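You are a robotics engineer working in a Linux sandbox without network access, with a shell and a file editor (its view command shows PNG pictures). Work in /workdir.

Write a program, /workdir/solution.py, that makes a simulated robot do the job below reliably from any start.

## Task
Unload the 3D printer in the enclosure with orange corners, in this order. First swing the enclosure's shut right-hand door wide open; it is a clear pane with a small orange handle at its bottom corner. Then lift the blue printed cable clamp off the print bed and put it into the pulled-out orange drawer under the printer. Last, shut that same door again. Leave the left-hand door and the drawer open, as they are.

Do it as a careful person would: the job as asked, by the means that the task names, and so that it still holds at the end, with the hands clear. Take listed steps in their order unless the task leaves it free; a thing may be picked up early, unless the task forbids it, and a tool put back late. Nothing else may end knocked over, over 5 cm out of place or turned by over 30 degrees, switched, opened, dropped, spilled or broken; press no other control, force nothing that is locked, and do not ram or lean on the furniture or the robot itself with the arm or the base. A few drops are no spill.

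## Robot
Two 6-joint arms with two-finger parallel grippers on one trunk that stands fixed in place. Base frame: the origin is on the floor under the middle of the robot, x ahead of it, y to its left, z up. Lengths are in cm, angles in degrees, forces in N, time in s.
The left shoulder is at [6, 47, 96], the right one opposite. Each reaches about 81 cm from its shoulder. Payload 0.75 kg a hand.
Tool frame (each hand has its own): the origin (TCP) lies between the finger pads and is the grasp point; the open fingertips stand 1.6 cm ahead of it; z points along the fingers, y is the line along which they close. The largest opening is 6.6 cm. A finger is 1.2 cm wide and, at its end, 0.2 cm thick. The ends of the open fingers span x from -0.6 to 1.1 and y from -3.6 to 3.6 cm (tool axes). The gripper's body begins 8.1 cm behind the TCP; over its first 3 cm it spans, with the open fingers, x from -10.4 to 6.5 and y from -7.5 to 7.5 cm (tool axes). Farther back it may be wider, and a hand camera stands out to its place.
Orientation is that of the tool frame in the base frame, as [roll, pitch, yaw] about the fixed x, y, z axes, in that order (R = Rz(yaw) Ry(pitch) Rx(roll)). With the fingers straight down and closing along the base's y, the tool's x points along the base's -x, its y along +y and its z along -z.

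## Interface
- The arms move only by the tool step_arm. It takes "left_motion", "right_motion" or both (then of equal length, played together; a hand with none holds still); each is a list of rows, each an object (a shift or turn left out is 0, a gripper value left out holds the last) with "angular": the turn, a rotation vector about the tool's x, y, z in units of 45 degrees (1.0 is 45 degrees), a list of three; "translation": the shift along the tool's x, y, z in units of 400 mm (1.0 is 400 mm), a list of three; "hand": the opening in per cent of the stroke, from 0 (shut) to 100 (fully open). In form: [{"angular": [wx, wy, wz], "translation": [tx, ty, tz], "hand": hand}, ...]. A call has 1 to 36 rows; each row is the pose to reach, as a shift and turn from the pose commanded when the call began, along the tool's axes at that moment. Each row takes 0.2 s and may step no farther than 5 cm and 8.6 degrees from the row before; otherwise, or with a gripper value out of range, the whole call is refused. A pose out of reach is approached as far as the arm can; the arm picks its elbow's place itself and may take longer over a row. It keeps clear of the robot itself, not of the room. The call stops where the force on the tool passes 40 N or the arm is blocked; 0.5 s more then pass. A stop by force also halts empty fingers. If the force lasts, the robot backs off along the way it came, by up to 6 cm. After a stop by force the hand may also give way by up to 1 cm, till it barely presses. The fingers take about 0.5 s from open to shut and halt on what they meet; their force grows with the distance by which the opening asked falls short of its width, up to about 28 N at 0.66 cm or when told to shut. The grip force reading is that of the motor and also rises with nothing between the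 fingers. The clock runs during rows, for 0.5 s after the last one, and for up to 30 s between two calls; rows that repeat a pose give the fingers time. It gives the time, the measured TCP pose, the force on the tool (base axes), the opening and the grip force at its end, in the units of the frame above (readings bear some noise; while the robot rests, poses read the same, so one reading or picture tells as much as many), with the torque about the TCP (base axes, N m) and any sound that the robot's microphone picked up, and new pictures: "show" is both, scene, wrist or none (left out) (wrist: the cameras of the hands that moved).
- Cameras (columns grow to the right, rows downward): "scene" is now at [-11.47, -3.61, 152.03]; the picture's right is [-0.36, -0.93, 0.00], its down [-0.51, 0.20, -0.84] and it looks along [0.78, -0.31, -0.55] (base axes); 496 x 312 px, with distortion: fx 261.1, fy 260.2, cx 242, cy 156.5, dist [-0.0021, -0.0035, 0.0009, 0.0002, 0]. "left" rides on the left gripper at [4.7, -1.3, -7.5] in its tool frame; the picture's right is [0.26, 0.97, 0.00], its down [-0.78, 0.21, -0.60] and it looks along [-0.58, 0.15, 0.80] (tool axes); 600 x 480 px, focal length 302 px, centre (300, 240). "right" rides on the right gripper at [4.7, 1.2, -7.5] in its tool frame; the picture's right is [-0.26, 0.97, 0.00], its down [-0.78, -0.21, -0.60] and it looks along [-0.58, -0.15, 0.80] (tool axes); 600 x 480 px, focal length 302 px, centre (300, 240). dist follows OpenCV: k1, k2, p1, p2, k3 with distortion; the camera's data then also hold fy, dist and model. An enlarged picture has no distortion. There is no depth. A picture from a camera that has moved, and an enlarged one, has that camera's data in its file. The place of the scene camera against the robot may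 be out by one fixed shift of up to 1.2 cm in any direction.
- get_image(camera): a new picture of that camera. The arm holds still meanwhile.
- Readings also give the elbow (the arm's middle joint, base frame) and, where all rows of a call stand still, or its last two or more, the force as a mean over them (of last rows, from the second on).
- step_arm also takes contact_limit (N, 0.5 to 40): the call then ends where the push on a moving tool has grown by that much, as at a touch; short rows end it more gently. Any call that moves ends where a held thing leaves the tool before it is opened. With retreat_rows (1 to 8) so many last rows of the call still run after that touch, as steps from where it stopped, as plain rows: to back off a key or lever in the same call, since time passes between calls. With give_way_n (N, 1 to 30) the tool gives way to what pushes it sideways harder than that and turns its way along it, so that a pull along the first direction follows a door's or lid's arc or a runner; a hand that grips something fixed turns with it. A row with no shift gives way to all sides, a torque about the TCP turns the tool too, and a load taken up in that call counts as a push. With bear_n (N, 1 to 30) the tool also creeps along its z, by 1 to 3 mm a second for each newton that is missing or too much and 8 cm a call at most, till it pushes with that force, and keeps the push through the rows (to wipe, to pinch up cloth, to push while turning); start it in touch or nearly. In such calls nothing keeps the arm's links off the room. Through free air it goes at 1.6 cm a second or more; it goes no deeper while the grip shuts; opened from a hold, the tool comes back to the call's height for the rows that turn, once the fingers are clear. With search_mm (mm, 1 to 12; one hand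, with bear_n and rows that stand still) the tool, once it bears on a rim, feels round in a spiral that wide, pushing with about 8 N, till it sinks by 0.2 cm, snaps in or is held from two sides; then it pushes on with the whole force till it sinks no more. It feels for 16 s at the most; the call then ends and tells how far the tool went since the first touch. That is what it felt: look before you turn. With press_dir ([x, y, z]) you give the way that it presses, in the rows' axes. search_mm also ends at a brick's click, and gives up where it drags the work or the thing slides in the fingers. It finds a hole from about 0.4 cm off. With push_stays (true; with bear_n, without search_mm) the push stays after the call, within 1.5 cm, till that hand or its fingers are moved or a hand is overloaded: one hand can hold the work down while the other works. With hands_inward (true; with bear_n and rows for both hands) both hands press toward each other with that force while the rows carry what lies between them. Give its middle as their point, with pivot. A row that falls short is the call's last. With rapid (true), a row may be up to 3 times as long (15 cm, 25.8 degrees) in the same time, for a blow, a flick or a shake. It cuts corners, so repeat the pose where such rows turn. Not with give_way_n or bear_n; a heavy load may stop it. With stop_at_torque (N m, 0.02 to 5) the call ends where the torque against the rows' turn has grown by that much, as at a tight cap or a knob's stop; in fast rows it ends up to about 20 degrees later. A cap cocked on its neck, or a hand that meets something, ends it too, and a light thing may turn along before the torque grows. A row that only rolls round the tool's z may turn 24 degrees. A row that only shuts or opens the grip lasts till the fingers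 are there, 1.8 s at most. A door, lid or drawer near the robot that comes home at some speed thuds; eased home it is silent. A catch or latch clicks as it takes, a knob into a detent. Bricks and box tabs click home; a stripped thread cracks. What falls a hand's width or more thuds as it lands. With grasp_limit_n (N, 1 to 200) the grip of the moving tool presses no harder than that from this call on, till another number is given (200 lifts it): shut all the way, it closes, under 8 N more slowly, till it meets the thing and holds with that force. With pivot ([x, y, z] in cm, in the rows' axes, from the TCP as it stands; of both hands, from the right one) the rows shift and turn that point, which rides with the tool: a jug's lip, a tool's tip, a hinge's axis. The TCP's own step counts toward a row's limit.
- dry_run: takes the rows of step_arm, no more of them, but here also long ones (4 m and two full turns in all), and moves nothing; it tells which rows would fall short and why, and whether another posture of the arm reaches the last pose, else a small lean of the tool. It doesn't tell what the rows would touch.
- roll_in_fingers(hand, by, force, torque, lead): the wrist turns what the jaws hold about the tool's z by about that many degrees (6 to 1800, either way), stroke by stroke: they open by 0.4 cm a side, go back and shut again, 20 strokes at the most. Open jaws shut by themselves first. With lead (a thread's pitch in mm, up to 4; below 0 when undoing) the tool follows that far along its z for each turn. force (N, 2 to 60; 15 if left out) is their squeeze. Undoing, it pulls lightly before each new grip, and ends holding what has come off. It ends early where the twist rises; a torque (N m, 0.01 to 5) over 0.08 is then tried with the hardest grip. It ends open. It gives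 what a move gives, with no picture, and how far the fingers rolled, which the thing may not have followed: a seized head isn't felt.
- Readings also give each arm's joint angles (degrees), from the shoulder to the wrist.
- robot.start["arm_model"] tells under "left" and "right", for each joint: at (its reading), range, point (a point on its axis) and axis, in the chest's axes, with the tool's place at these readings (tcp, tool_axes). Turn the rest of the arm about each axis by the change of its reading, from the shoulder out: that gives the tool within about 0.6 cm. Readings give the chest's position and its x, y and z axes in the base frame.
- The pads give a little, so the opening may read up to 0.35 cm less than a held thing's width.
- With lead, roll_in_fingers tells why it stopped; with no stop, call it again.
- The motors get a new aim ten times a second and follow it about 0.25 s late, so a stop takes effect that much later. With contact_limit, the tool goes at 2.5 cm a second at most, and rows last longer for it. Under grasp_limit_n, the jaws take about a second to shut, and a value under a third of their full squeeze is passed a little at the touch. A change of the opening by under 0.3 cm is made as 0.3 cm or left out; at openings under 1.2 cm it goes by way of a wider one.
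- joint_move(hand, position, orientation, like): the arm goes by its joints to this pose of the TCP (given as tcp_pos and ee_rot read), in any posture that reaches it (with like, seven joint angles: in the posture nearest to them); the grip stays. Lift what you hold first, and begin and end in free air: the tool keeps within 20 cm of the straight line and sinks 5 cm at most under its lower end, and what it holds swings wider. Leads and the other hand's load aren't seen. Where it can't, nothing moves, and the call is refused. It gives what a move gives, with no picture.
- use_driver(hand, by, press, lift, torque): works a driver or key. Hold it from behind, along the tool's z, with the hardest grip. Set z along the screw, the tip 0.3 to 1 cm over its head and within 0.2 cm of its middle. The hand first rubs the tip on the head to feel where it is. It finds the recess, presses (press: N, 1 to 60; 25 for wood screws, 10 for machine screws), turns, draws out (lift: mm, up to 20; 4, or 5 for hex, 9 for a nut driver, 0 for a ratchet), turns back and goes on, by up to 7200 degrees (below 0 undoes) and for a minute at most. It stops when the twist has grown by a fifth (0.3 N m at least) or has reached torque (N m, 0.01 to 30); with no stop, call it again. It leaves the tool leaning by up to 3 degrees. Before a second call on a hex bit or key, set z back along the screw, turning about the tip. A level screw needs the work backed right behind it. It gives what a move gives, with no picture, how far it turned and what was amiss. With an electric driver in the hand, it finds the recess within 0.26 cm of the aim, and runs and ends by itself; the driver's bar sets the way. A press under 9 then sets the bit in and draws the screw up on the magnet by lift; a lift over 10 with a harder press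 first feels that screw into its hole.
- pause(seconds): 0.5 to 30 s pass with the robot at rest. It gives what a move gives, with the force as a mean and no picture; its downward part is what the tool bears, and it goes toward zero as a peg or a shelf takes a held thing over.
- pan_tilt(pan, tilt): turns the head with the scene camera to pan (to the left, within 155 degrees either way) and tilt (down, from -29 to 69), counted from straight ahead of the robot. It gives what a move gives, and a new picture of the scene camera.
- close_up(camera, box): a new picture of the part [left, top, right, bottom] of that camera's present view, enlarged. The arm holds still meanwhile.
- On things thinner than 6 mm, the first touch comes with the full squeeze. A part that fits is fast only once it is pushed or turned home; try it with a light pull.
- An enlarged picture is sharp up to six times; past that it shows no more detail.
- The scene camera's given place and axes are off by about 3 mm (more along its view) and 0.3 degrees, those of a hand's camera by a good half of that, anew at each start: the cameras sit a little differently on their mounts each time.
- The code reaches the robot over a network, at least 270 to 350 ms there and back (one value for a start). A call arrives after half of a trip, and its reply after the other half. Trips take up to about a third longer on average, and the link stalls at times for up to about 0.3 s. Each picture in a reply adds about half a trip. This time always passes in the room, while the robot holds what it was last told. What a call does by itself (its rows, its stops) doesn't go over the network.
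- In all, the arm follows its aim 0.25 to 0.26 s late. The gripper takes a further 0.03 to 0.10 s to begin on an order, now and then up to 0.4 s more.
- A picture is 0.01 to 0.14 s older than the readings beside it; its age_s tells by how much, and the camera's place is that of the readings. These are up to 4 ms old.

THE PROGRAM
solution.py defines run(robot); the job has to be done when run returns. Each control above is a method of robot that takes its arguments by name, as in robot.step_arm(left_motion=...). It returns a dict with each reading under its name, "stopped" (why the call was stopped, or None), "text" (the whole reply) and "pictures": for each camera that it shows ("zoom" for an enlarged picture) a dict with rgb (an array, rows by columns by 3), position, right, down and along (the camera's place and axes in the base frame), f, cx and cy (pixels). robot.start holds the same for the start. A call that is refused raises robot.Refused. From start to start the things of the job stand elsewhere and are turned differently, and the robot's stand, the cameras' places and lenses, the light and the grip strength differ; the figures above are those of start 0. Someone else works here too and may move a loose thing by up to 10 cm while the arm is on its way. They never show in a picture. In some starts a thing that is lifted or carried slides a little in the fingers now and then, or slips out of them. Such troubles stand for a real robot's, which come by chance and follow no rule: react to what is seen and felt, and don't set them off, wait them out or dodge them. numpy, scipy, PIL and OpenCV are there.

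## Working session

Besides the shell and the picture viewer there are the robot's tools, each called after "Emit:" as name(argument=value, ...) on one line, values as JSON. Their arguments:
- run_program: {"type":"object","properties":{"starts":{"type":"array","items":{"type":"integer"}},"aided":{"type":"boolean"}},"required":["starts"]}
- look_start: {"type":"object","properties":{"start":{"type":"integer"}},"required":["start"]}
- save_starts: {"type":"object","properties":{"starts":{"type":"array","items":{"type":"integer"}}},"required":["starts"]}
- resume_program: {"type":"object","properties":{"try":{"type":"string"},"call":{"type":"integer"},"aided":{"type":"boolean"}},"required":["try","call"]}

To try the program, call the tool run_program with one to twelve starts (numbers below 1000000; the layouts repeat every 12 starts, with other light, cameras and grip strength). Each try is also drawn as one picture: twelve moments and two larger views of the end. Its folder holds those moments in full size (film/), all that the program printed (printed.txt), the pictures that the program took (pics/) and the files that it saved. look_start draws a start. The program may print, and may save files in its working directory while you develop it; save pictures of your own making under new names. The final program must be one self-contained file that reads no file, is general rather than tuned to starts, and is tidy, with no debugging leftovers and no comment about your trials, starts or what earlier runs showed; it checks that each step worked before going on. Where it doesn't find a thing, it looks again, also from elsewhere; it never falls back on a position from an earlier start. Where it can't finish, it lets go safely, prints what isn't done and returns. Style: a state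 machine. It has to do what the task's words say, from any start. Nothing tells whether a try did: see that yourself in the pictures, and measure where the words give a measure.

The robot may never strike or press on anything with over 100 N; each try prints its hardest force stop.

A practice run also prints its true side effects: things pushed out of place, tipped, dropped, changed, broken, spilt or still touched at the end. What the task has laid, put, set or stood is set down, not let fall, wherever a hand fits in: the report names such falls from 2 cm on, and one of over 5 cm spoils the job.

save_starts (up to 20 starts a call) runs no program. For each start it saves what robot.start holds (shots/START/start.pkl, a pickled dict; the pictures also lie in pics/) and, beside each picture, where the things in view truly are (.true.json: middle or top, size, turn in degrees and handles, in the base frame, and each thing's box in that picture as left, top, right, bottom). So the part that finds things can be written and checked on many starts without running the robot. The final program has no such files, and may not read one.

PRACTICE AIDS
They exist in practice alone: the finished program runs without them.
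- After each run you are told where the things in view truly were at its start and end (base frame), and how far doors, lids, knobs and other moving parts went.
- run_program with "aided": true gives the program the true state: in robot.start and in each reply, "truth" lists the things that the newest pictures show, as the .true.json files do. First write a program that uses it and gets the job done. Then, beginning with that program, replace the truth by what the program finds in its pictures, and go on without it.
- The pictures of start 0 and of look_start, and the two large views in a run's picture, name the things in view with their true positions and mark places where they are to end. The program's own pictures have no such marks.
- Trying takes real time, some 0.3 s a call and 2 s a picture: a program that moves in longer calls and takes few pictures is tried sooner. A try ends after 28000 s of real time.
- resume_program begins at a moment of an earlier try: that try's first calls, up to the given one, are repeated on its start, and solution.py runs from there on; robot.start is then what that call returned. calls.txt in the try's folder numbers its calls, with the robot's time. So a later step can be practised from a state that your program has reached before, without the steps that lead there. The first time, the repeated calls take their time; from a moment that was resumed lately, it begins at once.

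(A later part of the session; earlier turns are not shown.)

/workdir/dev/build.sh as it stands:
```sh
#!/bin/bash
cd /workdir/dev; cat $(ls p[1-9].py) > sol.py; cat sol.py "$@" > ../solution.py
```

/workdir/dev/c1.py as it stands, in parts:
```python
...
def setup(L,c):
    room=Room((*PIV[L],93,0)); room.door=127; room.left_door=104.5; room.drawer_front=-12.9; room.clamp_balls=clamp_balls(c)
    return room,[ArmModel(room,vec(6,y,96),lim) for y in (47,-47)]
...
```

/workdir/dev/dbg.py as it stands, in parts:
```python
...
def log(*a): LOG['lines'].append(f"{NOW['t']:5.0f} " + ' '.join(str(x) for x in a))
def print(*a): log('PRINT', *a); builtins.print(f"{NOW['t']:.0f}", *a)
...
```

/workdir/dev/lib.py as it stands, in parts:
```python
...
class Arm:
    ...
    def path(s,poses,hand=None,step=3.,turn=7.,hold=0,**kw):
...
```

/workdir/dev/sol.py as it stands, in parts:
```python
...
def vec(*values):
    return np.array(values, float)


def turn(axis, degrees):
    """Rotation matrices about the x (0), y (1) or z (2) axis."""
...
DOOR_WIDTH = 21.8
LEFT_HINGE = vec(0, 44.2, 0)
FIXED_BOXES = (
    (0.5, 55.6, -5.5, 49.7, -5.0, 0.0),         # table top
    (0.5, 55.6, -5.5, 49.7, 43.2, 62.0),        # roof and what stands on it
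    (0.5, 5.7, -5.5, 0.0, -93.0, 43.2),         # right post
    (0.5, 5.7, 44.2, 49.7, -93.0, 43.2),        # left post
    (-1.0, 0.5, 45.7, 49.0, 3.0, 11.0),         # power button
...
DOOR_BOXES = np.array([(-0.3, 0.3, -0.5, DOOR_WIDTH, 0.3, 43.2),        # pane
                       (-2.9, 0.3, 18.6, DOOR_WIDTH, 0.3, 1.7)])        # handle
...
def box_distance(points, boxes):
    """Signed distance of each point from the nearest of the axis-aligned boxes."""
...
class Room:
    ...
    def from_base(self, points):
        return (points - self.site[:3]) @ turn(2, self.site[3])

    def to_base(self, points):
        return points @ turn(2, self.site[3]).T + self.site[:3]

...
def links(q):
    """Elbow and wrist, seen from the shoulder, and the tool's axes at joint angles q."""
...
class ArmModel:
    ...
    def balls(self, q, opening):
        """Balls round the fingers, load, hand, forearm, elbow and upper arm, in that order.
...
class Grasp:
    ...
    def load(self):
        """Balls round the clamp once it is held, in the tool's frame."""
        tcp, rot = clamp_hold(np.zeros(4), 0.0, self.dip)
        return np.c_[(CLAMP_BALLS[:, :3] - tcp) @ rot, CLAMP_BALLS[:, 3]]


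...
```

```bash
cd /workdir/dev && cat x_elbow.py; head -3 ../runs/049_start314/calls.txt; cat ../runs/049_start314/printed.txt | head -20
```

```text
def _elbow(self):
    st, room = self.station, self.room
    arm = st.employ(st.arms[0]); arm.grip(0)
    def truth_door():
        for pan, tilt in ((5, 33), (25, 30), (40, 20)):
            r = self.robot.pan_tilt(pan=pan, tilt=tilt)
            for t in r['truth']:
                if t['name'] == 'orange enclosure left door': return t['now'], np.array(t['pivot'])
        return None, None
    def edge(d, piv): return piv[:2] + DOOR_WIDTH * vec(-np.sin(np.radians(d)), -np.cos(np.radians(d)))
    def place(q, d, piv):
        e = edge(d, piv) - arm.shoulder[:2]; u = turn(2, q[0])[:2, :2].T @ e
        el, wr, _ = links(q); return u[0] - np.hypot(*el[:2]), u[1]
    st.rest()
    for elbow in ELBOWS:
        d0, piv = truth_door(); room.left_door = d0
        shoulder = 54 - (elbow - 28) * 0.56
        e = edge(d0, piv) - arm.shoulder[:2]; a, r = np.degrees(np.arctan2(e[1], e[0])), np.hypot(*e)
        along = place(vec(a - 10, shoulder, elbow, 0, 0, 0), d0, piv)[0]
        lateral = 5.6 if along < 1 else 4.2 if along < 2.5 else 3.0 if along < 6 else 2.2
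        w0, w1 = a - np.degrees(np.arcsin(7.6 / r)), a - np.degrees(np.arcsin(lateral / r))
        best = None
        for r4 in range(-100, 101, 20):
            for b in range(20, 100, 10):
                for r6 in range(-150, 151, 30):
                    c = np.array([[w, shoulder, elbow, r4, b, r6] for w in np.linspace(w0, w1, 3)])
                    cen, rad = arm.balls(c, 0.); g = min((room.distance(room.from_base(cen)) - rad)[:, :24].min(), 3) - abs(r4) / 500 - abs(r6) / 1000
                    if best is None or g > best[0]: best = g, c[0]
        q = best[1]
        if best[0] < 0.6: print(elbow, 'no posture', best[0]); continue
        arm.go(q); dm = ''
        t = q.copy(); t[0] = w1
        arm.follow([arm.q, t], 0.4, touching=True); far = arm.q.copy()
        arm.follow([arm.q, q], 1.0)
        room.left_door += 3; st.rest(); d1 = truth_door()[0]
        if d1 is None: print('unseen'); break
        print(f'elbow {elbow} r4 {q[3]:.0f} door {d0} {dm} -> {d1} edge beyond elbow %.1f lateral %.2f' % place(far, d1, piv), 'off %.2f' % arm.offsets[0])
    st.rest()
    return State.DONE
Job.find_clamp = _elbow
ELBOWS = (26, 33, 40, 47, 54, 62, 72)
1 2.6 s pan_tilt
2 3.1 s close_up
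3 6.2 s step_arm
```

```bash
cd /workdir/dev && grep -l "arm_model" *.py | tr '\n' ' '; cat > x_resume.py <<EOF

_run2 = run
def run(robot):
    class R:
        def __init__(s):
            s.Refused = robot.Refused
            s.start = dict(robot.start); s.start.update(robot.pan_tilt(pan=0.0, tilt=35.0))
            s.start.setdefault('arm_model', $(python -c "
import pickle
st=pickle.load(open('../shots/100/start.pkl','rb'))
import json,numpy as np
print(json.dumps(st['arm_model'],default=lambda a:np.asarray(a).tolist()))"))
        def __getattr__(s, n): return getattr(robot, n)
    _run2(R())
EOF
./build.sh dbg.py x_resume.py; python -c "import sys; sys.path.insert(0,'..'); import solution"
```

```text
c1.py h3.py p4.py r1.py sol.py sol_a.py sol_b.py sol_old.py t8.py 
```

Emit:
resume_program(try="045_start314", call=50, aided=true)

```text
start 314: the program crashed; ended at 138 s after 1 calls; force stops 0; side effects: none; picture: runs/051_start314/film.png
truly, at the start (base frame, cm): orange enclosure right door middle [49.4, -8.9, 114.6], turned to 0.0 degrees (shut 0.0, open 130.0); blue cable clamp middle [58.0, 8.4, 100.5], turned -108.0 degrees; orange tool drawer middle [45.3, -7.4, 84.0], slid to 13.0 (shut 0.0, open 16.0); orange enclosure left door middle [39.1, 27.4, 114.6], turned to 105.0 degrees (shut 0.0, open 130.0); orange enclosure power button middle [49.0, 27.7, 97.9], slid to -0.0 (shut 0.0, open 0.3); black enclosure left door middle [44.3, -51.1, 123.0], turned to 99.0 degrees (shut 0.0, open 130.0); hex key middle [41.0, -7.2, 83.3], turned -86.0 degrees; stubby screwdriver middle [47.5, -7.2, 84.7], turned -95.0 degrees; orange enclosure printer dial middle [52.7, 8.4, 96.9], turned to -50.0 degrees (shut -50.0, open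 50.0); black enclosure power button middle [53.6, -50.0, 102.6], slid to -0.0 (shut 0.0, open 0.3); pink nozzle label middle [56.4, -47.4, 136.6], turned -90.0 degrees; textured steel sheet middle [65.2, -0.1, 99.5], turned -90.0 degrees; orange enclosure print bed middle [66.0, -0.1, 98.9], slid to -15.0 (shut -15.0, open 5.0)
truly, at the end (base frame, cm): orange enclosure right door middle [41.0, -26.2, 114.6], turned to 127.8 degrees (shut 0.0, open 130.0); blue cable clamp middle [66.1, 8.7, 100.5], turned -106.0 degrees; orange tool drawer middle [45.3, -7.4, 84.0], slid to 13.0 (shut 0.0, open 16.0); black enclosure left door middle [44.3, -51.1, 123.0], turned to 99.0 degrees (shut 0.0, open 130.0); orange enclosure left door middle [39.1, 27.4, 114.6], turned to 105.0 degrees (shut 0.0, open 130.0); black enclosure power button middle [53.6, -50.0, 102.6], slid to -0.0 (shut 0.0, open 0.3); orange enclosure power button middle [49.0, 27.7, 97.9], slid to -0.0 (shut 0.0, open 0.3); pink nozzle label middle [56.4, -47.4, 136.6], turned -90.0 degrees; black enclosure printer dial middle [56.8, -69.8, 101.4], turned to -50.0 degrees (shut -50.0, open 50.0)
truly, parts that move: orange enclosure right door turns from 0 (shut) to 130 (open) degrees: 0 at the start, 0 to 127.8 on the way, 127.8 at the end; orange tool drawer slides from 0 (shut) to 160 (open) mm: 130 at the start, 130 to 130 on the way, 130 at the end; orange enclosure left door turns from 0 (shut) to 130 (open) degrees: 105 at the start, 105 to 105 on the way, 105 at the end; orange enclosure power button slides from 0 (shut) to 3 (open) mm: -0 at the start, -0 to -0 on the way, -0 at the end; black enclosure left door turns from 0 (shut) to 130 (open) degrees: 99 at the start, 99 to 99 on the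 way, 99 at the end; orange enclosure printer dial turns from -50 (shut) to 50 (open) degrees: -50 at the start, -50 to -50 on the way, -50 at the end; black enclosure power button slides from 0 (shut) to 3 (open) mm: -0 at the start, -0 to -0 on the way, -0 at the end; orange enclosure print bed slides from -150 (shut) to 50 (open) mm: -150 at the start, -150 to -150 on the way, -150 at the end
Traceback (most recent call last):
  File "solution.py", line 1884, in run
    _run2(R())
          ~^^
  File "solution.py", line 1882, in __init__
    s.start.setdefault('arm_model', {"left": {"at": [20.21, -15.61, 0.0, 85.77, 0.1, 110.36, 20.12], "range": [[-175.0, 175.0], [-104.0, 70.0], [0.0, 0.0], [2.0, 178.0], [-175.0, 175.0], [-105.0, 126.0], [-175.0, 175.0]], "point": [[6.0, 47.0, -4.8], [6.0, 47.0, 0.0], [6.0, 47.0, 0.0], [3.8, 47.81, 30.5], [21.46, 41.31, 37.29], [30.28, 38.06, 40.68], [30.19, 38.08, 30.21]], "axis": [[0.0, 0.0, -1.0], [0.3455, 0.9384, 0.0], [0.0, 0.0, 0.0], [0.3455, 0.9384, 0.0], [-0.8827, 0.3249, -0.3395], [0.346, 0.9382, -0.0016], [0.0089, -0.0016, 1.0]], "slides": [false, false, false, false, false, false, false], "tcp": [30.12, 38.09, 20.71], "tool_axes": [[-1.0, 0.0013, 0.0081], [0.0013, 1.0, 0.0016], [-0.0081, 0.0016, -1.0]]}, "right": {"at": [0.05, -19.18, 0.0, 90.76, 0.1, 108.89, -0.2], "range": [[-175.0, 175.0], [-104.0, 70.0], [0.0, 0.0], [2.0, 178.0], [-175.0, 175.0], [-105.0, 126.0], [-175.0, 175.0]], "point": [[6.0, -47.0, -4.81], [6.0, -47.0, 0.0], [6.0, -47.0, 0.0], [1.77, -47.0, 30.29], [20.74, -46.99, 36.61], [30.23, -46.98, 39.77], [30.15, -46.96, 29.3]], "axis": [[0.0, 0.0, 1.0], [-0.0008, 1.0, 0.0], [0.0, 0.0, 0.0], [-0.0008, 1.0, 0.0], [0.9488, 0.0008, 0.3159], [-0.0014, 1.0, 0.0016], [-0.0082, 0.0016, -1.0]], "slides": [false, false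, false, false, false, false, false], "tcp": [30.08, -46.95, 19.8], "tool_axes": [[-1.0, -0.0041, 0.0074], [-0.0041, 1.0, 0.0017], [-0.0074, 0.0016, -1.0]]}})
                                                                                                                                                                                                                                                                                                                                                                                                                                                                                                                                                                             ^^^^^
NameError: name 'false' is not defined. Did you mean: 'False'?
```

```bash
cd /workdir/dev && sed -i 's/false/False/g' x_resume.py && ./build.sh dbg.py x_resume.py
```

```text
(no output)
```

Emit:
resume_program(try="045_start314", call=50, aided=true)

```text
start 314: the program ran to its end; ended at 458 s after 115 calls; force stops 1, the hardest at 40 N; side effects: none; picture: runs/052_start314/film.png
truly, at the start (base frame, cm): orange enclosure right door middle [49.4, -8.9, 114.6], turned to 0.0 degrees (shut 0.0, open 130.0); blue cable clamp middle [58.0, 8.4, 100.5], turned -108.0 degrees; orange tool drawer middle [45.3, -7.4, 84.0], slid to 13.0 (shut 0.0, open 16.0); orange enclosure left door middle [39.1, 27.4, 114.6], turned to 105.0 degrees (shut 0.0, open 130.0); orange enclosure power button middle [49.0, 27.7, 97.9], slid to -0.0 (shut 0.0, open 0.3); black enclosure left door middle [44.3, -51.1, 123.0], turned to 99.0 degrees (shut 0.0, open 130.0); hex key middle [41.0, -7.2, 83.3], turned -86.0 degrees; stubby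 screwdriver middle [47.5, -7.2, 84.7], turned -95.0 degrees; orange enclosure printer dial middle [52.7, 8.4, 96.9], turned to -50.0 degrees (shut -50.0, open 50.0); black enclosure power button middle [53.6, -50.0, 102.6], slid to -0.0 (shut 0.0, open 0.3); pink nozzle label middle [56.4, -47.4, 136.6], turned -90.0 degrees; textured steel sheet middle [65.2, -0.1, 99.5], turned -90.0 degrees; orange enclosure print bed middle [66.0, -0.1, 98.9], slid to -15.0 (shut -15.0, open 5.0)
truly, at the end (base frame, cm): orange enclosure right door middle [49.4, -8.9, 114.6], turned to 0.0 degrees (shut 0.0, open 130.0); blue cable clamp middle [43.6, -6.4, 84.0], turned -163.0 degrees; orange tool drawer middle [45.3, -7.4, 84.0], slid to 13.0 (shut 0.0, open 16.0); black enclosure left door middle [44.3, -51.1, 123.0], turned to 99.0 degrees (shut 0.0, open 130.0); orange enclosure left door middle [39.5, 28.6, 114.6], turned to 112.0 degrees (shut 0.0, open 130.0); black enclosure power button middle [53.6, -50.0, 102.6], slid to -0.0 (shut 0.0, open 0.3); orange enclosure power button middle [49.0, 27.7, 97.9], slid to -0.0 (shut 0.0, open 0.3); pink nozzle label middle [56.4, -47.4, 136.6], turned -90.0 degrees; black enclosure printer dial middle [56.8, -69.8, 101.4], turned to -50.0 degrees (shut -50.0, open 50.0)
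truly, parts that move: orange enclosure right door turns from 0 (shut) to 130 (open) degrees: 0 at the start, 0 to 127.8 on the way, 0 at the end; orange tool drawer slides from 0 (shut) to 160 (open) mm: 130 at the start, 130 to 130 on the way, 130 at the end; orange enclosure left door turns from 0 (shut) to 130 (open) degrees: 105 at the start, 105 to 112 on the way, 112 at the end; orange enclosure power button slides from 0 (shut) to 3 (open) mm: -0 at the start, -0 to -0 on the way, -0 at the end; black enclosure left door turns from 0 (shut) to 130 (open) degrees: 99 at the start, 99 to 99 on the way, 99 at the end; orange enclosure printer dial turns from -50 (shut) to 50 (open) degrees: -50 at the start, -50 to -50 on the way, -50 at the end; black enclosure power button slides from 0 (shut) to 3 (open) mm: -0 at the start, -0 to -0 on the way, -0 at the end; orange enclosure print bed slides from -150 (shut) to 50 (open) mm: -150 at the start, -150 to -149.9 on the way, -149.9 at the end
171 Setback in RAKE_CLAMP: the left arm stopped in row 6 (left hand): the force on the tool passed its limit at 40 N (the readings are from after the stop); the commanded pose is now the measured one
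304 The fingers have only the clamp's edge; it is taken afresh.
457 Done: the clamp is in the drawer and the door is shut.
```

```bash
cd /workdir/runs/052_start314 && grep -v -E '^ *[0-9]+   (fit|setting)' log.txt | cut -c1-240 | sed -n 1,135p
```

```text
  137 == SURVEY 
  140   door 127.7 
  140 == FIND_CLAMP 
  140   sightings 7 [array([16.17, 28.52,  6.5 ])]
  140   clamp [ 16.17  28.52   6.5  160.  ] -> [ 16.65  28.41   6.5  162.85] overlap 0.76 -> 0.87 
  140 == PICK_CLAMP 
  140   grasp left score -inf skew -48 dip 20
  140   grasp right score -inf skew -48 dip 20
  140 == RAKE_CLAMP 
  140   rake left score 0.7 end 2.6 [ 9.47 29.    6.5 ] [ 0.93  0.1  -0.34]
  140   rake right score -inf end -2.6 [10.36 22.7   6.5 ] [ 0.31 -0.94 -0.14]
  140   route 8 len 145 gap 3.3 cpu 0.9
  158   l p=[-8.4  19.82  9.32] miss=[-0.4  -0.18 -0.68] e=63 up=1 trim=[0.4  0.18 0.68] F=[-1.  1.  4.] w=6.6 
  158   route 2 len 9 gap 8.3 cpu 0.0
  160   l p=[-14.08  20.3   10.28] miss=[-0.08  0.3   0.28] e=63 up=0 trim=[ 0.47 -0.09  0.62] F=[ 0.  3. -8.] w=6.6 
  160   calib site [ 49.89 -20.39  92.56  -0.34] off [ 0.09 -0.39 -0.33 -5.27 -3.32 -3.54] mount [-0.02  0.04  0.02  0.04  0.   -0.02] chi 10.7
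  163   grip 0 -> 0.0 
  163   route 2 len 36 gap 0.3 cpu 0.0
  167   l p=[12.56 28.62 13.26] miss=[-0.38 -0.98  1.41] e=47 up=1 trim=[ 0.84  0.84 -0.72] F=[-20.  15.   2.] w=0.0 
  167   clamp [ 16.65  28.41   6.5  162.85] -> [ 17.35  27.93   7.17 162.27] overlap 0.46 -> 0.88  TRUE clamp [16.7 28.3  7.5] yaw -16 tilt 0 door 127.8
  169   l p=[13.3  28.92 13.04] miss=[-0.34 -0.23  1.83] e=48 up=1 trim=[ 1.16  1.08 -1.8 ] F=[-24.  19.   8.] w=0.0  MOVED orange enclosure left door 105.0 -> 107.6
  171 STOP stopped in row 6 (left hand): the force on the tool passed its limit at 40 N (the readings are from after the stop); the commanded pose is now the measured one
  171   l p=[13.   28.46 12.31] miss=[-0.65 -0.69  1.1 ] e=49 up=1 trim=[0. 0. 0.] F=[-14.  12.  -4.] w=0.0  MOVED orange enclosure left door 107.6 -> 107.4
  171 PRINT Setback in RAKE_CLAMP: the left arm stopped in row 6 (left hand): the force on the tool passed its limit at 40 N (the readings are from after the stop); the commanded pose is now the measured one
  171 == RECOVER  TRUE clamp [16.7 28.3  7.5] yaw -16 tilt 0 door 127.8
  173   grip 1.5 -> 1.5 
  176   l p=[ 9.62 28.93 14.34] miss=[ 0.46  0.72 -0.27] e=58 up=0 trim=[0. 0. 0.] F=[ 19. -20.   0.] w=1.5 T MOVED orange enclosure left door 107.4 -> 108.3
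  176   door 127.7  TRUE clamp [16.7 28.3  7.5] yaw -16 tilt 0 door 127.8
  176   route 8 len 185 gap 2.2 cpu 1.2
  189   l p=[-29.84  67.46  19.57] miss=[-0.2   0.24  0.1 ] e=115 up=1 trim=[ 0.24 -0.21 -0.08] F=[-1. -3.  4.] w=1.5 
  189   door 127.7  TRUE clamp [16.7 28.3  7.5] yaw -16 tilt 0 door 127.8
  189 == FIND_CLAMP  TRUE clamp [16.7 28.3  7.5] yaw -16 tilt 0 door 127.8
  189   sightings 21 [array([16.2 , 28.51,  6.5 ])]
  189   clamp [ 16.2   28.51   6.5  160.  ] -> [ 16.65  28.41   6.5  162.92] overlap 0.77 -> 0.87  TRUE clamp [16.7 28.3  7.5] yaw -16 tilt 0 door 127.8
  189 == PICK_CLAMP  TRUE clamp [16.7 28.3  7.5] yaw -16 tilt 0 door 127.8
  189   grasp left score -inf skew -48 dip 20
  189   grasp right score -inf skew -48 dip 20
  189 == RAKE_CLAMP  TRUE clamp [16.7 28.3  7.5] yaw -16 tilt 0 door 127.8
  189   rake left score 0.6 end 2.6 [ 9.47 29.    6.5 ] [ 0.92  0.1  -0.37]
  189   rake right score -inf end -2.6 [10.38 22.67  6.5 ] [ 0.31 -0.94 -0.14]
  196   grip 0 -> 0.0 
  196   route 12 len 196 gap 0.3 cpu 0.8
  207   l p=[13.85 29.74 11.56] miss=[ 0.8   0.39 -0.43] e=43 up=1 trim=[-0.53 -0.62  0.36] F=[ 3. -3.  5.] w=0.0  MOVED orange enclosure left door 108.3 -> 112.0
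  207   clamp [ 16.65  28.41   6.5  162.92] -> [ 17.19  27.86   7.35 162.45] overlap 0.40 -> 0.81  TRUE clamp [16.7 28.3  7.5] yaw -16 tilt 0 door 127.8
  210   l p=[13.65 28.79 11.56] miss=[ 0.06 -0.02  0.02] e=39 up=1 trim=[-0.57 -0.63  0.35] F=[-20.  21.  -3.] w=0.0 
  213   l p=[13.5  28.69 10.21] miss=[-0.1  -0.12  1.87] e=44 up=0 trim=[-0.57 -0.63  0.35] F=[ 18. -21.   5.] w=0.0 T
  220   l p=[ 8.33 29.    8.58] miss=[-0.04 -0.17  1.09] e=65 up=0 trim=[-0.57 -0.63  0.35] F=[ 15. -16.   1.] w=0.0 T
  222   l p=[ 8.34 29.12 12.6 ] miss=[-0.02 -0.05  0.12] e=59 up=0 trim=[-0.54 -0.6   0.23] F=[-0.  1. -8.] w=0.0 
  222 == FIND_CLAMP  TRUE clamp [15.2 29.8  7.5] yaw 9 tilt 0 door 127.8
  222   route 8 len 157 gap 2.7 cpu 0.8
  230   l p=[-30.29  66.63  19.7 ] miss=[-0.65 -0.6   0.23] e=115 up=0 trim=[ 0.05 -0.04 -0.  ] F=[ 7. -2.  7.] w=0.0 
  230   sightings 27 [array([14.65, 29.93,  6.5 ])]
  230   clamp [14.65 29.93  6.5  10.  ] -> [15.1  30.03  6.5   9.45] overlap 0.78 -> 0.84  TRUE clamp [15.2 29.8  7.5] yaw 9 tilt 0 door 127.8
  230 == PICK_CLAMP  TRUE clamp [15.2 29.8  7.5] yaw 9 tilt 0 door 127.8
  230   grasp left score -inf skew -48 dip 20
  230   grasp right score -inf skew -48 dip 20
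  230 == RAKE_CLAMP  TRUE clamp [15.2 29.8  7.5] yaw 9 tilt 0 door 127.8
  230   rake left score 1.6 end -2.6 [ 7.89 29.    6.5 ] [ 0.89  0.09 -0.44]
  230   rake right score -inf end -2.6 [ 8.99 24.12  6.5 ] [ 0.31 -0.94 -0.14]
  230   grip 0 -> 0.0 
  230   route 10 len 197 gap 0.6 cpu 0.5
  246   l p=[12.15 29.94 11.98] miss=[ 0.57  0.44 -0.12] e=47 up=1 trim=[-0.51 -0.49  0.14] F=[-8.  6.  1.] w=0.0 
  246   clamp [15.1  30.03  6.5   9.45] -> [15.66 29.46  7.31  9.25] overlap 0.33 -> 0.75  TRUE clamp [15.2 29.8  7.5] yaw 9 tilt 0 door 127.8
  249   l p=[11.99 29.07 11.19] miss=[-0.15  0.12 -0.41] e=44 up=1 trim=[-0.35 -0.62  0.53] F=[-19.  22.  -5.] w=0.0 
  250   l p=[12.23 28.63 11.58] miss=[ 0.09 -0.31 -0.02] e=41 up=1 trim=[-0.49 -0.45  0.41] F=[-20.  22.  -5.] w=0.0 
  252   l p=[12.12 29.19 11.72] miss=[-0.02  0.24  0.12] e=44 up=0 trim=[-0.47 -0.69  0.38] F=[ 22. -24.   1.] w=0.0 
  253   l p=[12.4  28.98 11.72] miss=[0.25 0.03 0.12] e=42 up=1 trim=[-0.65 -0.65  0.27] F=[-13.  12.  -1.] w=0.0 
  256   l p=[12.17 29.26 10.53] miss=[0.03 0.31 2.13] e=48 up=0 trim=[-0.65 -0.65  0.27] F=[ 16. -18.   7.] w=0.0 T
  262   l p=[ 6.8  28.65  8.63] miss=[-0.14 -0.25  1.04] e=65 up=0 trim=[-0.65 -0.65  0.27] F=[ 15. -16.   1.] w=0.0 T
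  265   l p=[ 6.74 28.82 12.7 ] miss=[-0.2  -0.08  0.11] e=59 up=0 trim=[-0.44 -0.58  0.15] F=[-0.  0. -8.] w=0.0 
  265 == FIND_CLAMP  TRUE clamp [13.6 29.8  7.5] yaw 4 tilt 0 door 127.8
  265   route 12 len 155 gap 3.2 cpu 1.2
  277   l p=[-30.2   66.92  19.38] miss=[-0.55 -0.3  -0.09] e=116 up=0 trim=[ 0.09 -0.3   0.25] F=[6. 0. 7.] w=0.0 
  277   sightings 33 [array([13.08, 29.93,  6.5 ])]
  277   clamp [13.08 29.93  6.5   0.  ] -> [13.55 29.93  6.5   2.97] overlap 0.71 -> 0.84  TRUE clamp [13.6 29.8  7.5] yaw 4 tilt 0 door 127.8
  277 == PICK_CLAMP  TRUE clamp [13.6 29.8  7.5] yaw 4 tilt 0 door 127.8
  277   grasp left score -0.1 skew 0 dip 30
  277   grasp right score -inf skew -48 dip 20
  277   place [ -6.31  12.75  -9.9  -72.  ] dip 56 tilt 26 cpu 1.2
  282   grip 5.0 -> 4.98 
  282   route 14 len 188 gap 1.5 cpu 0.8
  298   l p=[ 9.37 29.98 12.53] miss=[0.73 0.31 0.03] e=56 up=1 trim=[-0.62 -0.61  0.24] F=[-16.  18.  -3.] w=4.98 
  298   clamp [13.55 29.93  6.5   2.97] -> [14.01 29.41  7.25  3.51] overlap 0.35 -> 0.74  TRUE clamp [13.6 29.8  7.5] yaw 4 tilt 0 door 127.8
  300   l p=[10.3  29.27 10.89] miss=[-0.01  0.09 -0.02] e=52 up=1 trim=[-0.58 -0.7   0.27] F=[-17.  18.  -3.] w=4.98 
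  300   clamp [14.01 29.41  7.25  3.51] -> [14.36 29.51  7.13  3.11] overlap 0.78 -> 0.78  TRUE clamp [13.6 29.8  7.5] yaw 4 tilt 0 door 127.8
  303   l p=[11.51 29.4   8.83] miss=[-0.11  0.04 -0.05] e=51 up=1 trim=[-0.58 -0.7   0.27] F=[-17.  15.   1.] w=4.98 T
  304   grip 0 -> 2.32 
  304 == LIFT_CLAMP  TRUE clamp [13.6 30.   7.5] yaw 2 tilt 0 door 127.8
  304   sticks True 0.46 0.51 0.54 0.53 0.49 42
  304 PRINT The fingers have only the clamp's edge; it is taken afresh.
  307   grip 5.0 -> 5.02 
  309   l p=[ 9.32 29.11 12.63] miss=[-0.14 -0.13 -0.5 ] e=51 up=0 trim=[-0.4  -0.61  0.42] F=[ 3. -2. -7.] w=5.02 
  309 == FIND_CLAMP  TRUE clamp [13.6 30.   7.5] yaw 2 tilt 0 door 127.8
  309   route 11 len 173 gap 1.5 cpu 1.0
  320   l p=[-30.18  66.59  19.98] miss=[-0.54 -0.64  0.52] e=114 up=0 trim=[ 0.07 -0.01 -0.09] F=[ 6. -2.  7.] w=5.02 
  320   sightings 43 [array([13.09, 30.14,  6.5 ])]
  320   clamp [13.09 30.14  6.5   0.  ] -> [13.54 30.1   6.5   0.8 ] overlap 0.76 -> 0.86  TRUE clamp [13.6 30.   7.5] yaw 2 tilt 0 door 127.8
  320 == PICK_CLAMP  TRUE clamp [13.6 30.   7.5] yaw 2 tilt 0 door 127.8
  320   grasp left score -0.2 skew 4 dip 30
  320   grasp right score -inf skew -48 dip 20
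  320   place [ -6.31  12.75  -9.9  -72.  ] dip 56 tilt 26 cpu 1.2
  324   grip 5.3 -> 5.32 
  324   route 13 len 196 gap 1.7 cpu 1.3
  340   l p=[ 9.36 30.28 12.15] miss=[ 0.71  0.48 -0.35] e=54 up=1 trim=[-0.61 -0.51  0.28] F=[ 1. -4.  5.] w=5.32 
  340   clamp [13.54 30.1   6.5   0.8 ] -> [14.04 29.64  7.22  1.35] overlap 0.39 -> 0.74  TRUE clamp [13.6 30.   7.5] yaw 2 tilt 0 door 127.8
  342   l p=[10.24 29.38 10.77] miss=[-0.09 -0.02 -0.12] e=50 up=1 trim=[-0.54 -0.53  0.34] F=[-17.  17.  -2.] w=5.32 
  342   clamp [14.04 29.64  7.22  1.35] -> [13.75 29.48  7.36  1.55] overlap 0.80 -> 0.79  TRUE clamp [13.6 30.   7.5] yaw 2 tilt 0 door 127.8
  345   l p=[11.04 29.46  8.88] miss=[ 0.03  0.14 -0.23] e=50 up=1 trim=[-0.54 -0.53  0.34] F=[-5.  3.  4.] w=5.32 T
  346   grip 0 -> 2.4 
  346 == LIFT_CLAMP  TRUE clamp [13.7 30.1  7.5] yaw 0 tilt 0 door 127.8
  346   sticks False 0.40 0.38 0.35 0.32 0.29 52
  350   l p=[ 8.56 29.3  13.59] miss=[-0.29  0.19  0.22] e=50 up=0 trim=[-0.27 -0.7   0.28] F=[ 17. -20.   2.] w=2.4 
  350   seat 53 54 iou 0.71 area 2260 2782  TRUE clamp [11.2 29.9 12.3] yaw 0 tilt 0 door 127.8
  350 == STOW_CLAMP  TRUE clamp [11.2 29.9 12.3] yaw 0 tilt 0 door 127.8
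  350   route 14 len 46 gap 1.9 cpu 0.3
  356   l p=[-6.23 13.66  1.28] miss=[ 0.52 -0.45  0.09] e=52 up=1 trim=[-0.83 -0.26  0.19] F=[-2. -1.  4.] w=2.4 
  356   calib site [ 50.12 -20.36  92.59  -0.73] off [ 0.18  0.02 -0.07 -4.61 -4.27 -3.99] mount [ 0.16  0.1   0.11 -0.1   0.03 -0.03] chi 18.3
  358   l p=[-7.02 14.36  1.03] miss=[-0.28  0.25 -0.15] e=55 up=0 trim=[-0.57 -0.52  0.22] F=[ 17. -23.  -0.] w=2.4 
  360   l p=[-6.66 14.18 -4.55] miss=[ 0.08  0.07 -0.24] e=59 up=1 trim=[-0.57 -0.52  0.22] F=[ 2. -3.  6.] w=2.4 T
  364   l p=[-6.95 14.94 -7.26] miss=[ 0.1  -0.1   0.45] e=65 up=1 trim=[-0.57 -0.52  0.22] F=[ 3. -3.  8.] w=2.38 T
  365   grip 3.2 -> 3.18 
  368   l p=[-6.93 15.13 -1.19] miss=[0.12 0.1  0.01] e=61 up=0 trim=[-0.72 -0.63  0.21] F=[-1.  1. -9.] w=3.18 
  368 == FIND_CLAMP  TRUE clamp [-5.8 13.2 -9. ] yaw -73 tilt 0 door 127.8
  368   route 10 len 164 gap 2.7 cpu 0.8
  376   l p=[-31.18  66.36  19.41] miss=[-0.85 -0.63 -0.02] e=116 up=0 trim=[ 0.07 -0.08  0.24] F=[ 8. -2.  7.] w=3.18 
  376   sightings 56 [array([-5.86, 13.17, -9.9 ])]
  376   clamp [ -5.86  13.17  -9.9  110.  ] -> [ -6.05  13.16  -9.9  107.04] overlap 0.75 -> 0.76  TRUE clamp [-5.8 13.2 -9. ] yaw -73 tilt 0 door 127.8
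  376 == SWING_BACK  TRUE clamp [-5.8 13.2 -9. ] yaw -73 tilt 0 door 127.8
  376   swing right [[-36.0, 5.0, 0.0, 6.0], [0.0, 5.0, 0.0, 6.0]] 2.21 cpu 0.9
  376   route 9 len 144 gap 3.1 cpu 0.5
  386   r p=[-7.99 15.94  9.07] miss=[ 0.01 -0.06 -0.93] e=78 up=1 trim=[-0.    0.06  0.93] F=[ -8. -16.  -3.] w=6.6 
  386   calib site [ 49.74 -20.54  92.61  -0.74] off [-0.34  0.22 -0.08 -1.51  0.45  2.73] mount [ 0.04 -0.02  0.19 -0.01 -0.02 -0.  ] chi 22.3
  386   grip 6.6 -> 6.6 
  386   route 13 len 102 gap 1.9 cpu 0.4
  394   r p=[-20.74 -16.36   6.96] miss=[ 0.14 -0.21  0.96] e=169 up=0 trim=[-0.16  0.18 -0.04] F=[ 2.  7. -2.] w=6.6 
```

```bash
cd /workdir/dev && cat > c8.py <<'EOF'
from c1 import *
L=pickle.load(open('../runs/052_start314/log.pkl','rb'))
room,arms=setup(2,vec(16.7,28.3,6.5,163)); a=arms[0]
names=['f']*10+['rail']*5+['br1','br2','wr1','wr2','cam']+[f'fore{i}' for i in range(11)]+[f'elb{i}' for i in range(6)]+[f'up{i}' for i in range(8)]
for m in L['moves']:
    if m['hand']!='left' or not 160<m['t']<352: continue
    t=m['t']; room.left_door=105 if t<168 else 107.5 if t<172 else 108.3 if t<200 else 112
    q=m['q']+m['offsets']*vec(0,0,0,1,1,1)
    cen,rad=a.balls(q[None],0.); P=room.from_base(cen)
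    mir=((P-LEFT_HINGE)*vec(1,-1,1))@turn(2,room.left_door)
    d=(box_distance(mir,DOOR_BOXES)-rad)[0]; f=(box_distance(P,FIXED_BOXES)-rad)[0]; f[:10]=9
    e=(LEFT_HINGE+DOOR_WIDTH*vec(-np.sin(np.radians(room.left_door)),-np.cos(np.radians(room.left_door)),0))
    u=turn(2,q[0]).T@(room.to_base(e)-a.shoulder); el=links(q)[0]
    print(f'{t:.0f}',q,m['cmd']-m['q'],'door',' '.join(f'{names[i]}:{d[i]:.1f}' for i in np.argsort(d)[:2]),'| fixed',' '.join(f'{names[i]}:{f[i]:.1f}' for i in np.argsort(f)[:2]),'edge beyond %.1f lateral %.1f'%(u[0]-np.hypot(*el[:2]),u[1]))
EOF
python c8.py
```

```text
160 [-71.   29.9  63.4  44.   74.8 -77.9] [ 0.4 -2.1 -0.5  0.  -0.2  0.2] door elb5:9.6 elb3:10.5 | fixed f:9.0 f:9.0 edge beyond 3.0 lateral 15.7
167 [ -46.8   44.9   47.1   66.    53.1 -106.9] [ 1.1  1.6 -1.4  0.5 -0.2 -0.1] door elb5:-0.1 fore9:1.0 | fixed cam:3.4 rail:3.6 edge beyond 2.1 lateral 4.8
169 [ -46.    45.1   47.8   67.6   51.1 -109.6] [ 1.4  3.2 -1.6  0.2  0.1  0.5] door elb5:-0.3 fore9:1.5 | fixed rail:3.0 cam:3.1 edge beyond 1.7 lateral 5.3
171 [ -46.4   45.1   49.2   68.5   50.4 -111.2] [-0.  -0.8 -0.2  0.   0.  -0. ] door elb5:-0.3 elb3:1.6 | fixed rail:2.3 cam:2.4 edge beyond 1.6 lateral 5.5
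176 [ -48.9   38.    58.1   70.4   52.9 -114.5] [-0.8 -2.2  0.1  0.   0.1 -0.1] door elb5:2.1 fore9:3.1 | fixed cam:4.6 rail:5.1 edge beyond 3.5 lateral 6.9
189 [  1.5 -45.3 115.4  -0.5 100.    0.9] [-1.5  1.2  0.2  0.2  0.3 -0.6] door rail:11.5 br1:12.8 | fixed f:9.0 f:9.0 edge beyond 5.2 lateral -16.2
207 [-45.3  48.   43.2  63.1  54.9 -89. ] [-0.5 -0.3  1.1  0.3 -0.1 -0.3] door elb5:-0.2 elb3:0.8 | fixed cam:1.3 rail:3.6 edge beyond 0.2 lateral 6.5
210 [-46.1  49.8  39.5  61.7  56.2 -86.8] [-0.9 -0.2  0.2  0.2  0.1 -0.4] door elb5:0.2 elb3:0.6 | fixed cam:1.3 rail:3.6 edge beyond -0.4 lateral 6.8
213 [-46.4  49.1  44.3  65.9  54.1 -93.3] [-0.7 -1.9  2.   0.4 -0.9 -1. ] door elb5:0.3 elb3:0.8 | fixed cam:-0.2 rail:1.9 edge beyond -0.3 lateral 7.0
220 [ -50.1   39.5   65.    73.7   53.5 -107.4] [-0.8 -1.7  0.6 -0.2 -0.1 -0. ] door elb5:2.5 elb3:3.9 | fixed rail:1.3 cam:1.4 edge beyond 2.1 lateral 8.6
222 [-50.   38.   59.2  67.4  56.4 -97.5] [-0.6 -2.4 -0.3  0.2  0.2 -0.1] door elb5:2.7 elb3:4.3 | fixed cam:3.3 rail:5.2 edge beyond 2.7 lateral 8.6
230 [ -2.  -45.5 115.2  -0.4 101.2  -2.6] [-1.2 -0.4  0.3  0.4  0.3 -0.1] door rail:10.8 br1:10.9 | fixed f:9.0 f:9.0 edge beyond 6.4 lateral -13.4
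246 [-45.8  44.1  47.1  58.3  56.  -71.9] [-0.5  0.1 -0.1  0.1 -0.2 -0.2] door elb5:0.4 elb3:1.9 | fixed cam:1.9 rail:5.2 edge beyond 1.2 lateral 6.7
249 [-46.6  46.2  44.4  57.9  57.4 -70.9] [-0.8  0.4 -1.3 -0.1  0.4  0.5] door elb5:0.5 elb3:1.5 | fixed cam:1.2 rail:4.5 edge beyond 0.5 lateral 7.1
250 [-46.7  47.3  41.8  57.1  57.6 -69.2] [-0.8  0.2 -0.7 -0.2  0.2  0.1] door elb5:0.4 elb3:1.3 | fixed cam:1.5 rail:4.8 edge beyond 0.2 lateral 7.1
252 [-46.4  45.8  44.4  58.1  57.  -70.8] [-0.6 -1.9 -0.8  0.1  0.4  0.3] door elb5:0.4 elb3:1.5 | fixed cam:1.6 rail:4.9 edge beyond 0.6 lateral 7.0
253 [-46.4  47.   42.3  57.9  57.5 -70.4] [-0.7  0.2 -0.7  0.   0.3  0.2] door elb5:0.3 elb3:1.3 | fixed cam:1.6 rail:4.9 edge beyond 0.3 lateral 7.0
256 [-46.6  45.5  48.2  61.9  55.  -76.4] [-0.7 -1.1  1.  -0.3 -0.4 -0.5] door elb5:0.5 elb3:1.6 | fixed cam:0.2 rail:3.5 edge beyond 0.7 lateral 7.0
262 [-51.1  37.9  65.4  68.1  54.9 -88.5] [-0.7 -1.8  0.7 -0.5 -0.3  0. ] door elb5:3.1 elb3:4.6 | fixed rail:2.6 rail:2.6 edge beyond 2.5 lateral 9.1
265 [-51.   36.4  59.5  62.3  58.5 -79.1] [-0.5 -2.1 -0.6 -0.2  0.3  0.2] door elb5:3.4 elb3:5.0 | fixed cam:4.9 rail:6.4 edge beyond 3.1 lateral 9.1
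277 [ -0.8 -46.  116.1  -0.3 100.1  -1.4] [-2.2  0.2 -0.5  0.4  1.1 -1.2] door rail:10.9 br1:11.2 | fixed f:9.0 f:9.0 edge beyond 6.0 lateral -13.9
298 [-46.9  37.4  55.9  54.6  54.6 -69.8] [-0.6  0.1 -0.5  0.  -0.  -0.1] door elb5:2.1 fore9:3.3 | fixed cam:3.7 rail:6.3 edge beyond 3.3 lateral 7.2
300 [-46.8  41.3  51.9  54.6  55.3 -69.8] [-0.7  0.2 -0.5  0.3 -0.2 -0.4] door elb5:1.2 elb3:2.8 | fixed cam:1.8 rail:4.6 edge beyond 2.0 lateral 7.2
303 [-45.7  43.8  51.2  54.8  53.2 -70.4] [-0.6  0.3  0.3  0.4 -0.5 -0.4] door elb5:0.4 elb3:1.9 | fixed cam:-0.5 rail:2.6 edge beyond 1.3 lateral 6.7
309 [-47.6  39.9  50.9  53.   57.7 -66.9] [-0.7 -2.8  0.5 -0.3 -0.2 -0. ] door elb5:1.7 elb3:3.4 | fixed cam:3.9 rail:6.4 edge beyond 2.3 lateral 7.5
320 [ -2.3 -45.3 114.6  -0.3 101.3  -2.5] [-0.9 -0.2  0.4  0.4  0.4 -0.3] door rail:10.7 br1:10.8 | fixed f:9.0 f:9.0 edge beyond 6.6 lateral -13.3
340 [-47.   38.3  54.7  54.6  56.8 -70.7] [-0.6 -0.4  1.6  0.3 -0.8 -0.9] door elb5:1.9 fore9:3.4 | fixed cam:3.4 rail:5.9 edge beyond 3.0 lateral 7.3
342 [-47.   42.3  50.   54.   57.5 -70.3] [-0.6 -0.1  0.1  0.3 -0.5 -0.8] door elb5:1.1 elb3:2.6 | fixed cam:1.8 rail:4.6 edge beyond 1.6 lateral 7.2
345 [-46.5  44.4  49.9  55.5  56.3 -71.9] [-0.6 -0.2  0.6  0.4 -0.4 -0.4] door elb5:0.6 elb3:1.9 | fixed cam:-0.3 rail:2.7 edge beyond 1.0 lateral 7.0
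350 [-48.5  39.4  49.9  53.5  60.9 -68.2] [-0.8 -2.1 -0.   0.  -0.1 -0.2] door elb5:2.0 elb3:3.7 | fixed cam:5.1 rail:7.4 edge beyond 2.4 lateral 7.9
```

```bash
cd /workdir/runs/052_start314 && grep -E '^ *[0-9]+   (fit|setting)' log.txt | head -12| cut -c1-200; cd ..; for d in 050_start314 045_start3{06,07,08,09,10,11,12,13,14,15,16,17}; do echo $d $(grep -E '^ *[0-9]+   (setting)' $d/log.txt | head -2| awk '{print $4}') $(grep calib $d/log.txt | tail -1 | cut -c1-50); done; cd ../dev; cat >> c8.py <<'EOF'
print()
room.site=vec(49.89,-20.39,92.56,-0.34); room.left_door=float(sys.argv[1])
for m in L['moves']:
    if m['hand']!='left' or not 160<m['t']<215: continue
    for tag,q in (('goal',m['goal']+m['offsets']),('is',m['q']+m['offsets'])):
        cen,rad=a.balls(q[None],0.); P=room.from_base(cen)
        mir=((P-LEFT_HINGE)*vec(1,-1,1))@turn(2,room.left_door)
        d=(box_distance(mir,DOOR_BOXES)-rad)[0]
        print(f"{m['t']:.0f}",tag,q,' '.join(f'{names[i]}:{d[i]:.1f}' for i in np.argsort(d)[:2]))
EOF
```

```text
  137   fit 0 [-0.06 -0.   -0.11  0.01 -0.    0.14] 63 0.77
  140   setting 1 104.4
  140   fit 2 [-0.12 -0.19 -0.    0.02 -0.05 -0.54] 136 0.74
  140   setting 3 104.44
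  140   setting 4 -12.81
  140   setting 5 127.4
  140   fit 6 [-0.    0.   -0.    0.   -0.    0.28] 33 0.61
  140   fit 8 [ 0.48 -0.11  0.    0.    0.01  2.85] 77 0.67
  140   setting 9 -12.81
  158   fit 10 [-0.04  0.13 -0.03  0.55  0.01 -0.04] 15 0.11
  158   fit 11 [ 0.51 -0.94 -0.1   2.36 -2.96 -5.94] 66 0.4
  160   fit 12 [ 0.04 -0.07  0.05 -0.21 -0.15 -0.14] 7 0.03
050_start314 104.31 104.41 145 calib site [ 49.89 -20.48 92.69 -0.73] o
045_start306 104.68 105.26 136 calib site [ 50.12 -15.06 92.47 -0.57] o
045_start307 103.69 105.79 307 calib site [48.84 -9.16 91.99 0.68] off [
045_start308 103.93 104.39 221 calib site [ 44.92 -24.42 92.8 0.02] o
045_start309 104.78 105.51 174 calib site [44.26 5.94 92.7 0.3 ] off [
045_start310 103.74 105.61 140 calib site [44.97 5.07 92.62 -0.17] off [
045_start311 103.66 104.34 152 calib site [ 44.9 -24.87 92.77 -0.65] o
045_start312 104.4 104.83 140 calib site [ 54.3 -19.64 92.2 0.16] o
045_start313 105.47 105.58 141 calib REJECTED site [50.19 10.6 92.62 -0.
045_start314 104.31 104.41 119 calib site [ 49.87 -20.38 92.89 -0.47] o
045_start315 104.43 104.39 181 calib site [ 50.16 -19.21 93.12 0.6 ] o
045_start316 103.32 105.28 142 calib site [44.23 4.91 92.79 0.04] off [
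045_start317 105.86 104.46 189 calib site [ 50.2 -19.54 92.98 0.09] o
```

```bash
cd /workdir/dev && python c8.py 104.44 | tail -16
```

```text
167 goal [ -46.    44.5   49.3   67.7   52.8 -109.2] fore9:0.5 elb5:1.0
167 is [ -46.7   44.5   46.8   66.    53.1 -106.9] fore9:0.9 elb5:1.0
169 goal [ -45.8   47.2   45.5   66.9   53.1 -107.8] elb5:0.2 fore9:0.4
169 is [ -45.9   44.7   47.5   67.6   51.1 -109.6] fore9:0.5 elb5:0.9
171 goal [ -45.8   47.2   45.5   66.9   53.1 -107.8] elb5:0.2 fore9:0.4
171 is [ -46.3   44.7   48.8   68.5   50.4 -111.2] fore9:0.7 elb5:0.9
176 goal [ -49.5   37.4   57.6   70.2   52.7 -114.4] fore8:2.7 fore9:2.8
176 is [ -48.8   37.6   57.8   70.4   52.9 -114.5] fore8:2.4 fore9:2.5
189 goal [  0. -45. 115.   0. 100.   0.] rail:13.0 br1:14.6
189 is [  1.6 -45.7 115.1  -0.5 100.    0.9] rail:13.4 br1:15.0
207 goal [-45.9  45.7  45.5  63.5  54.2 -89.8] fore9:0.5 elb5:0.6
207 is [-45.2  47.6  42.9  63.1  54.9 -89. ] fore9:0.1 elb5:0.1
210 goal [-45.9  48.4  41.4  62.6  54.9 -88.2] elb5:-0.1 fore9:0.5
210 is [-46.   49.4  39.2  61.7  56.2 -86.8] elb5:-0.4 fore9:0.6
213 goal [-45.9  48.9  46.5  66.3  52.5 -94.6] elb5:-0.2 fore9:0.5
213 is [-46.3  48.7  43.9  65.9  54.1 -93.3] elb5:-0.2 fore9:0.7
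```

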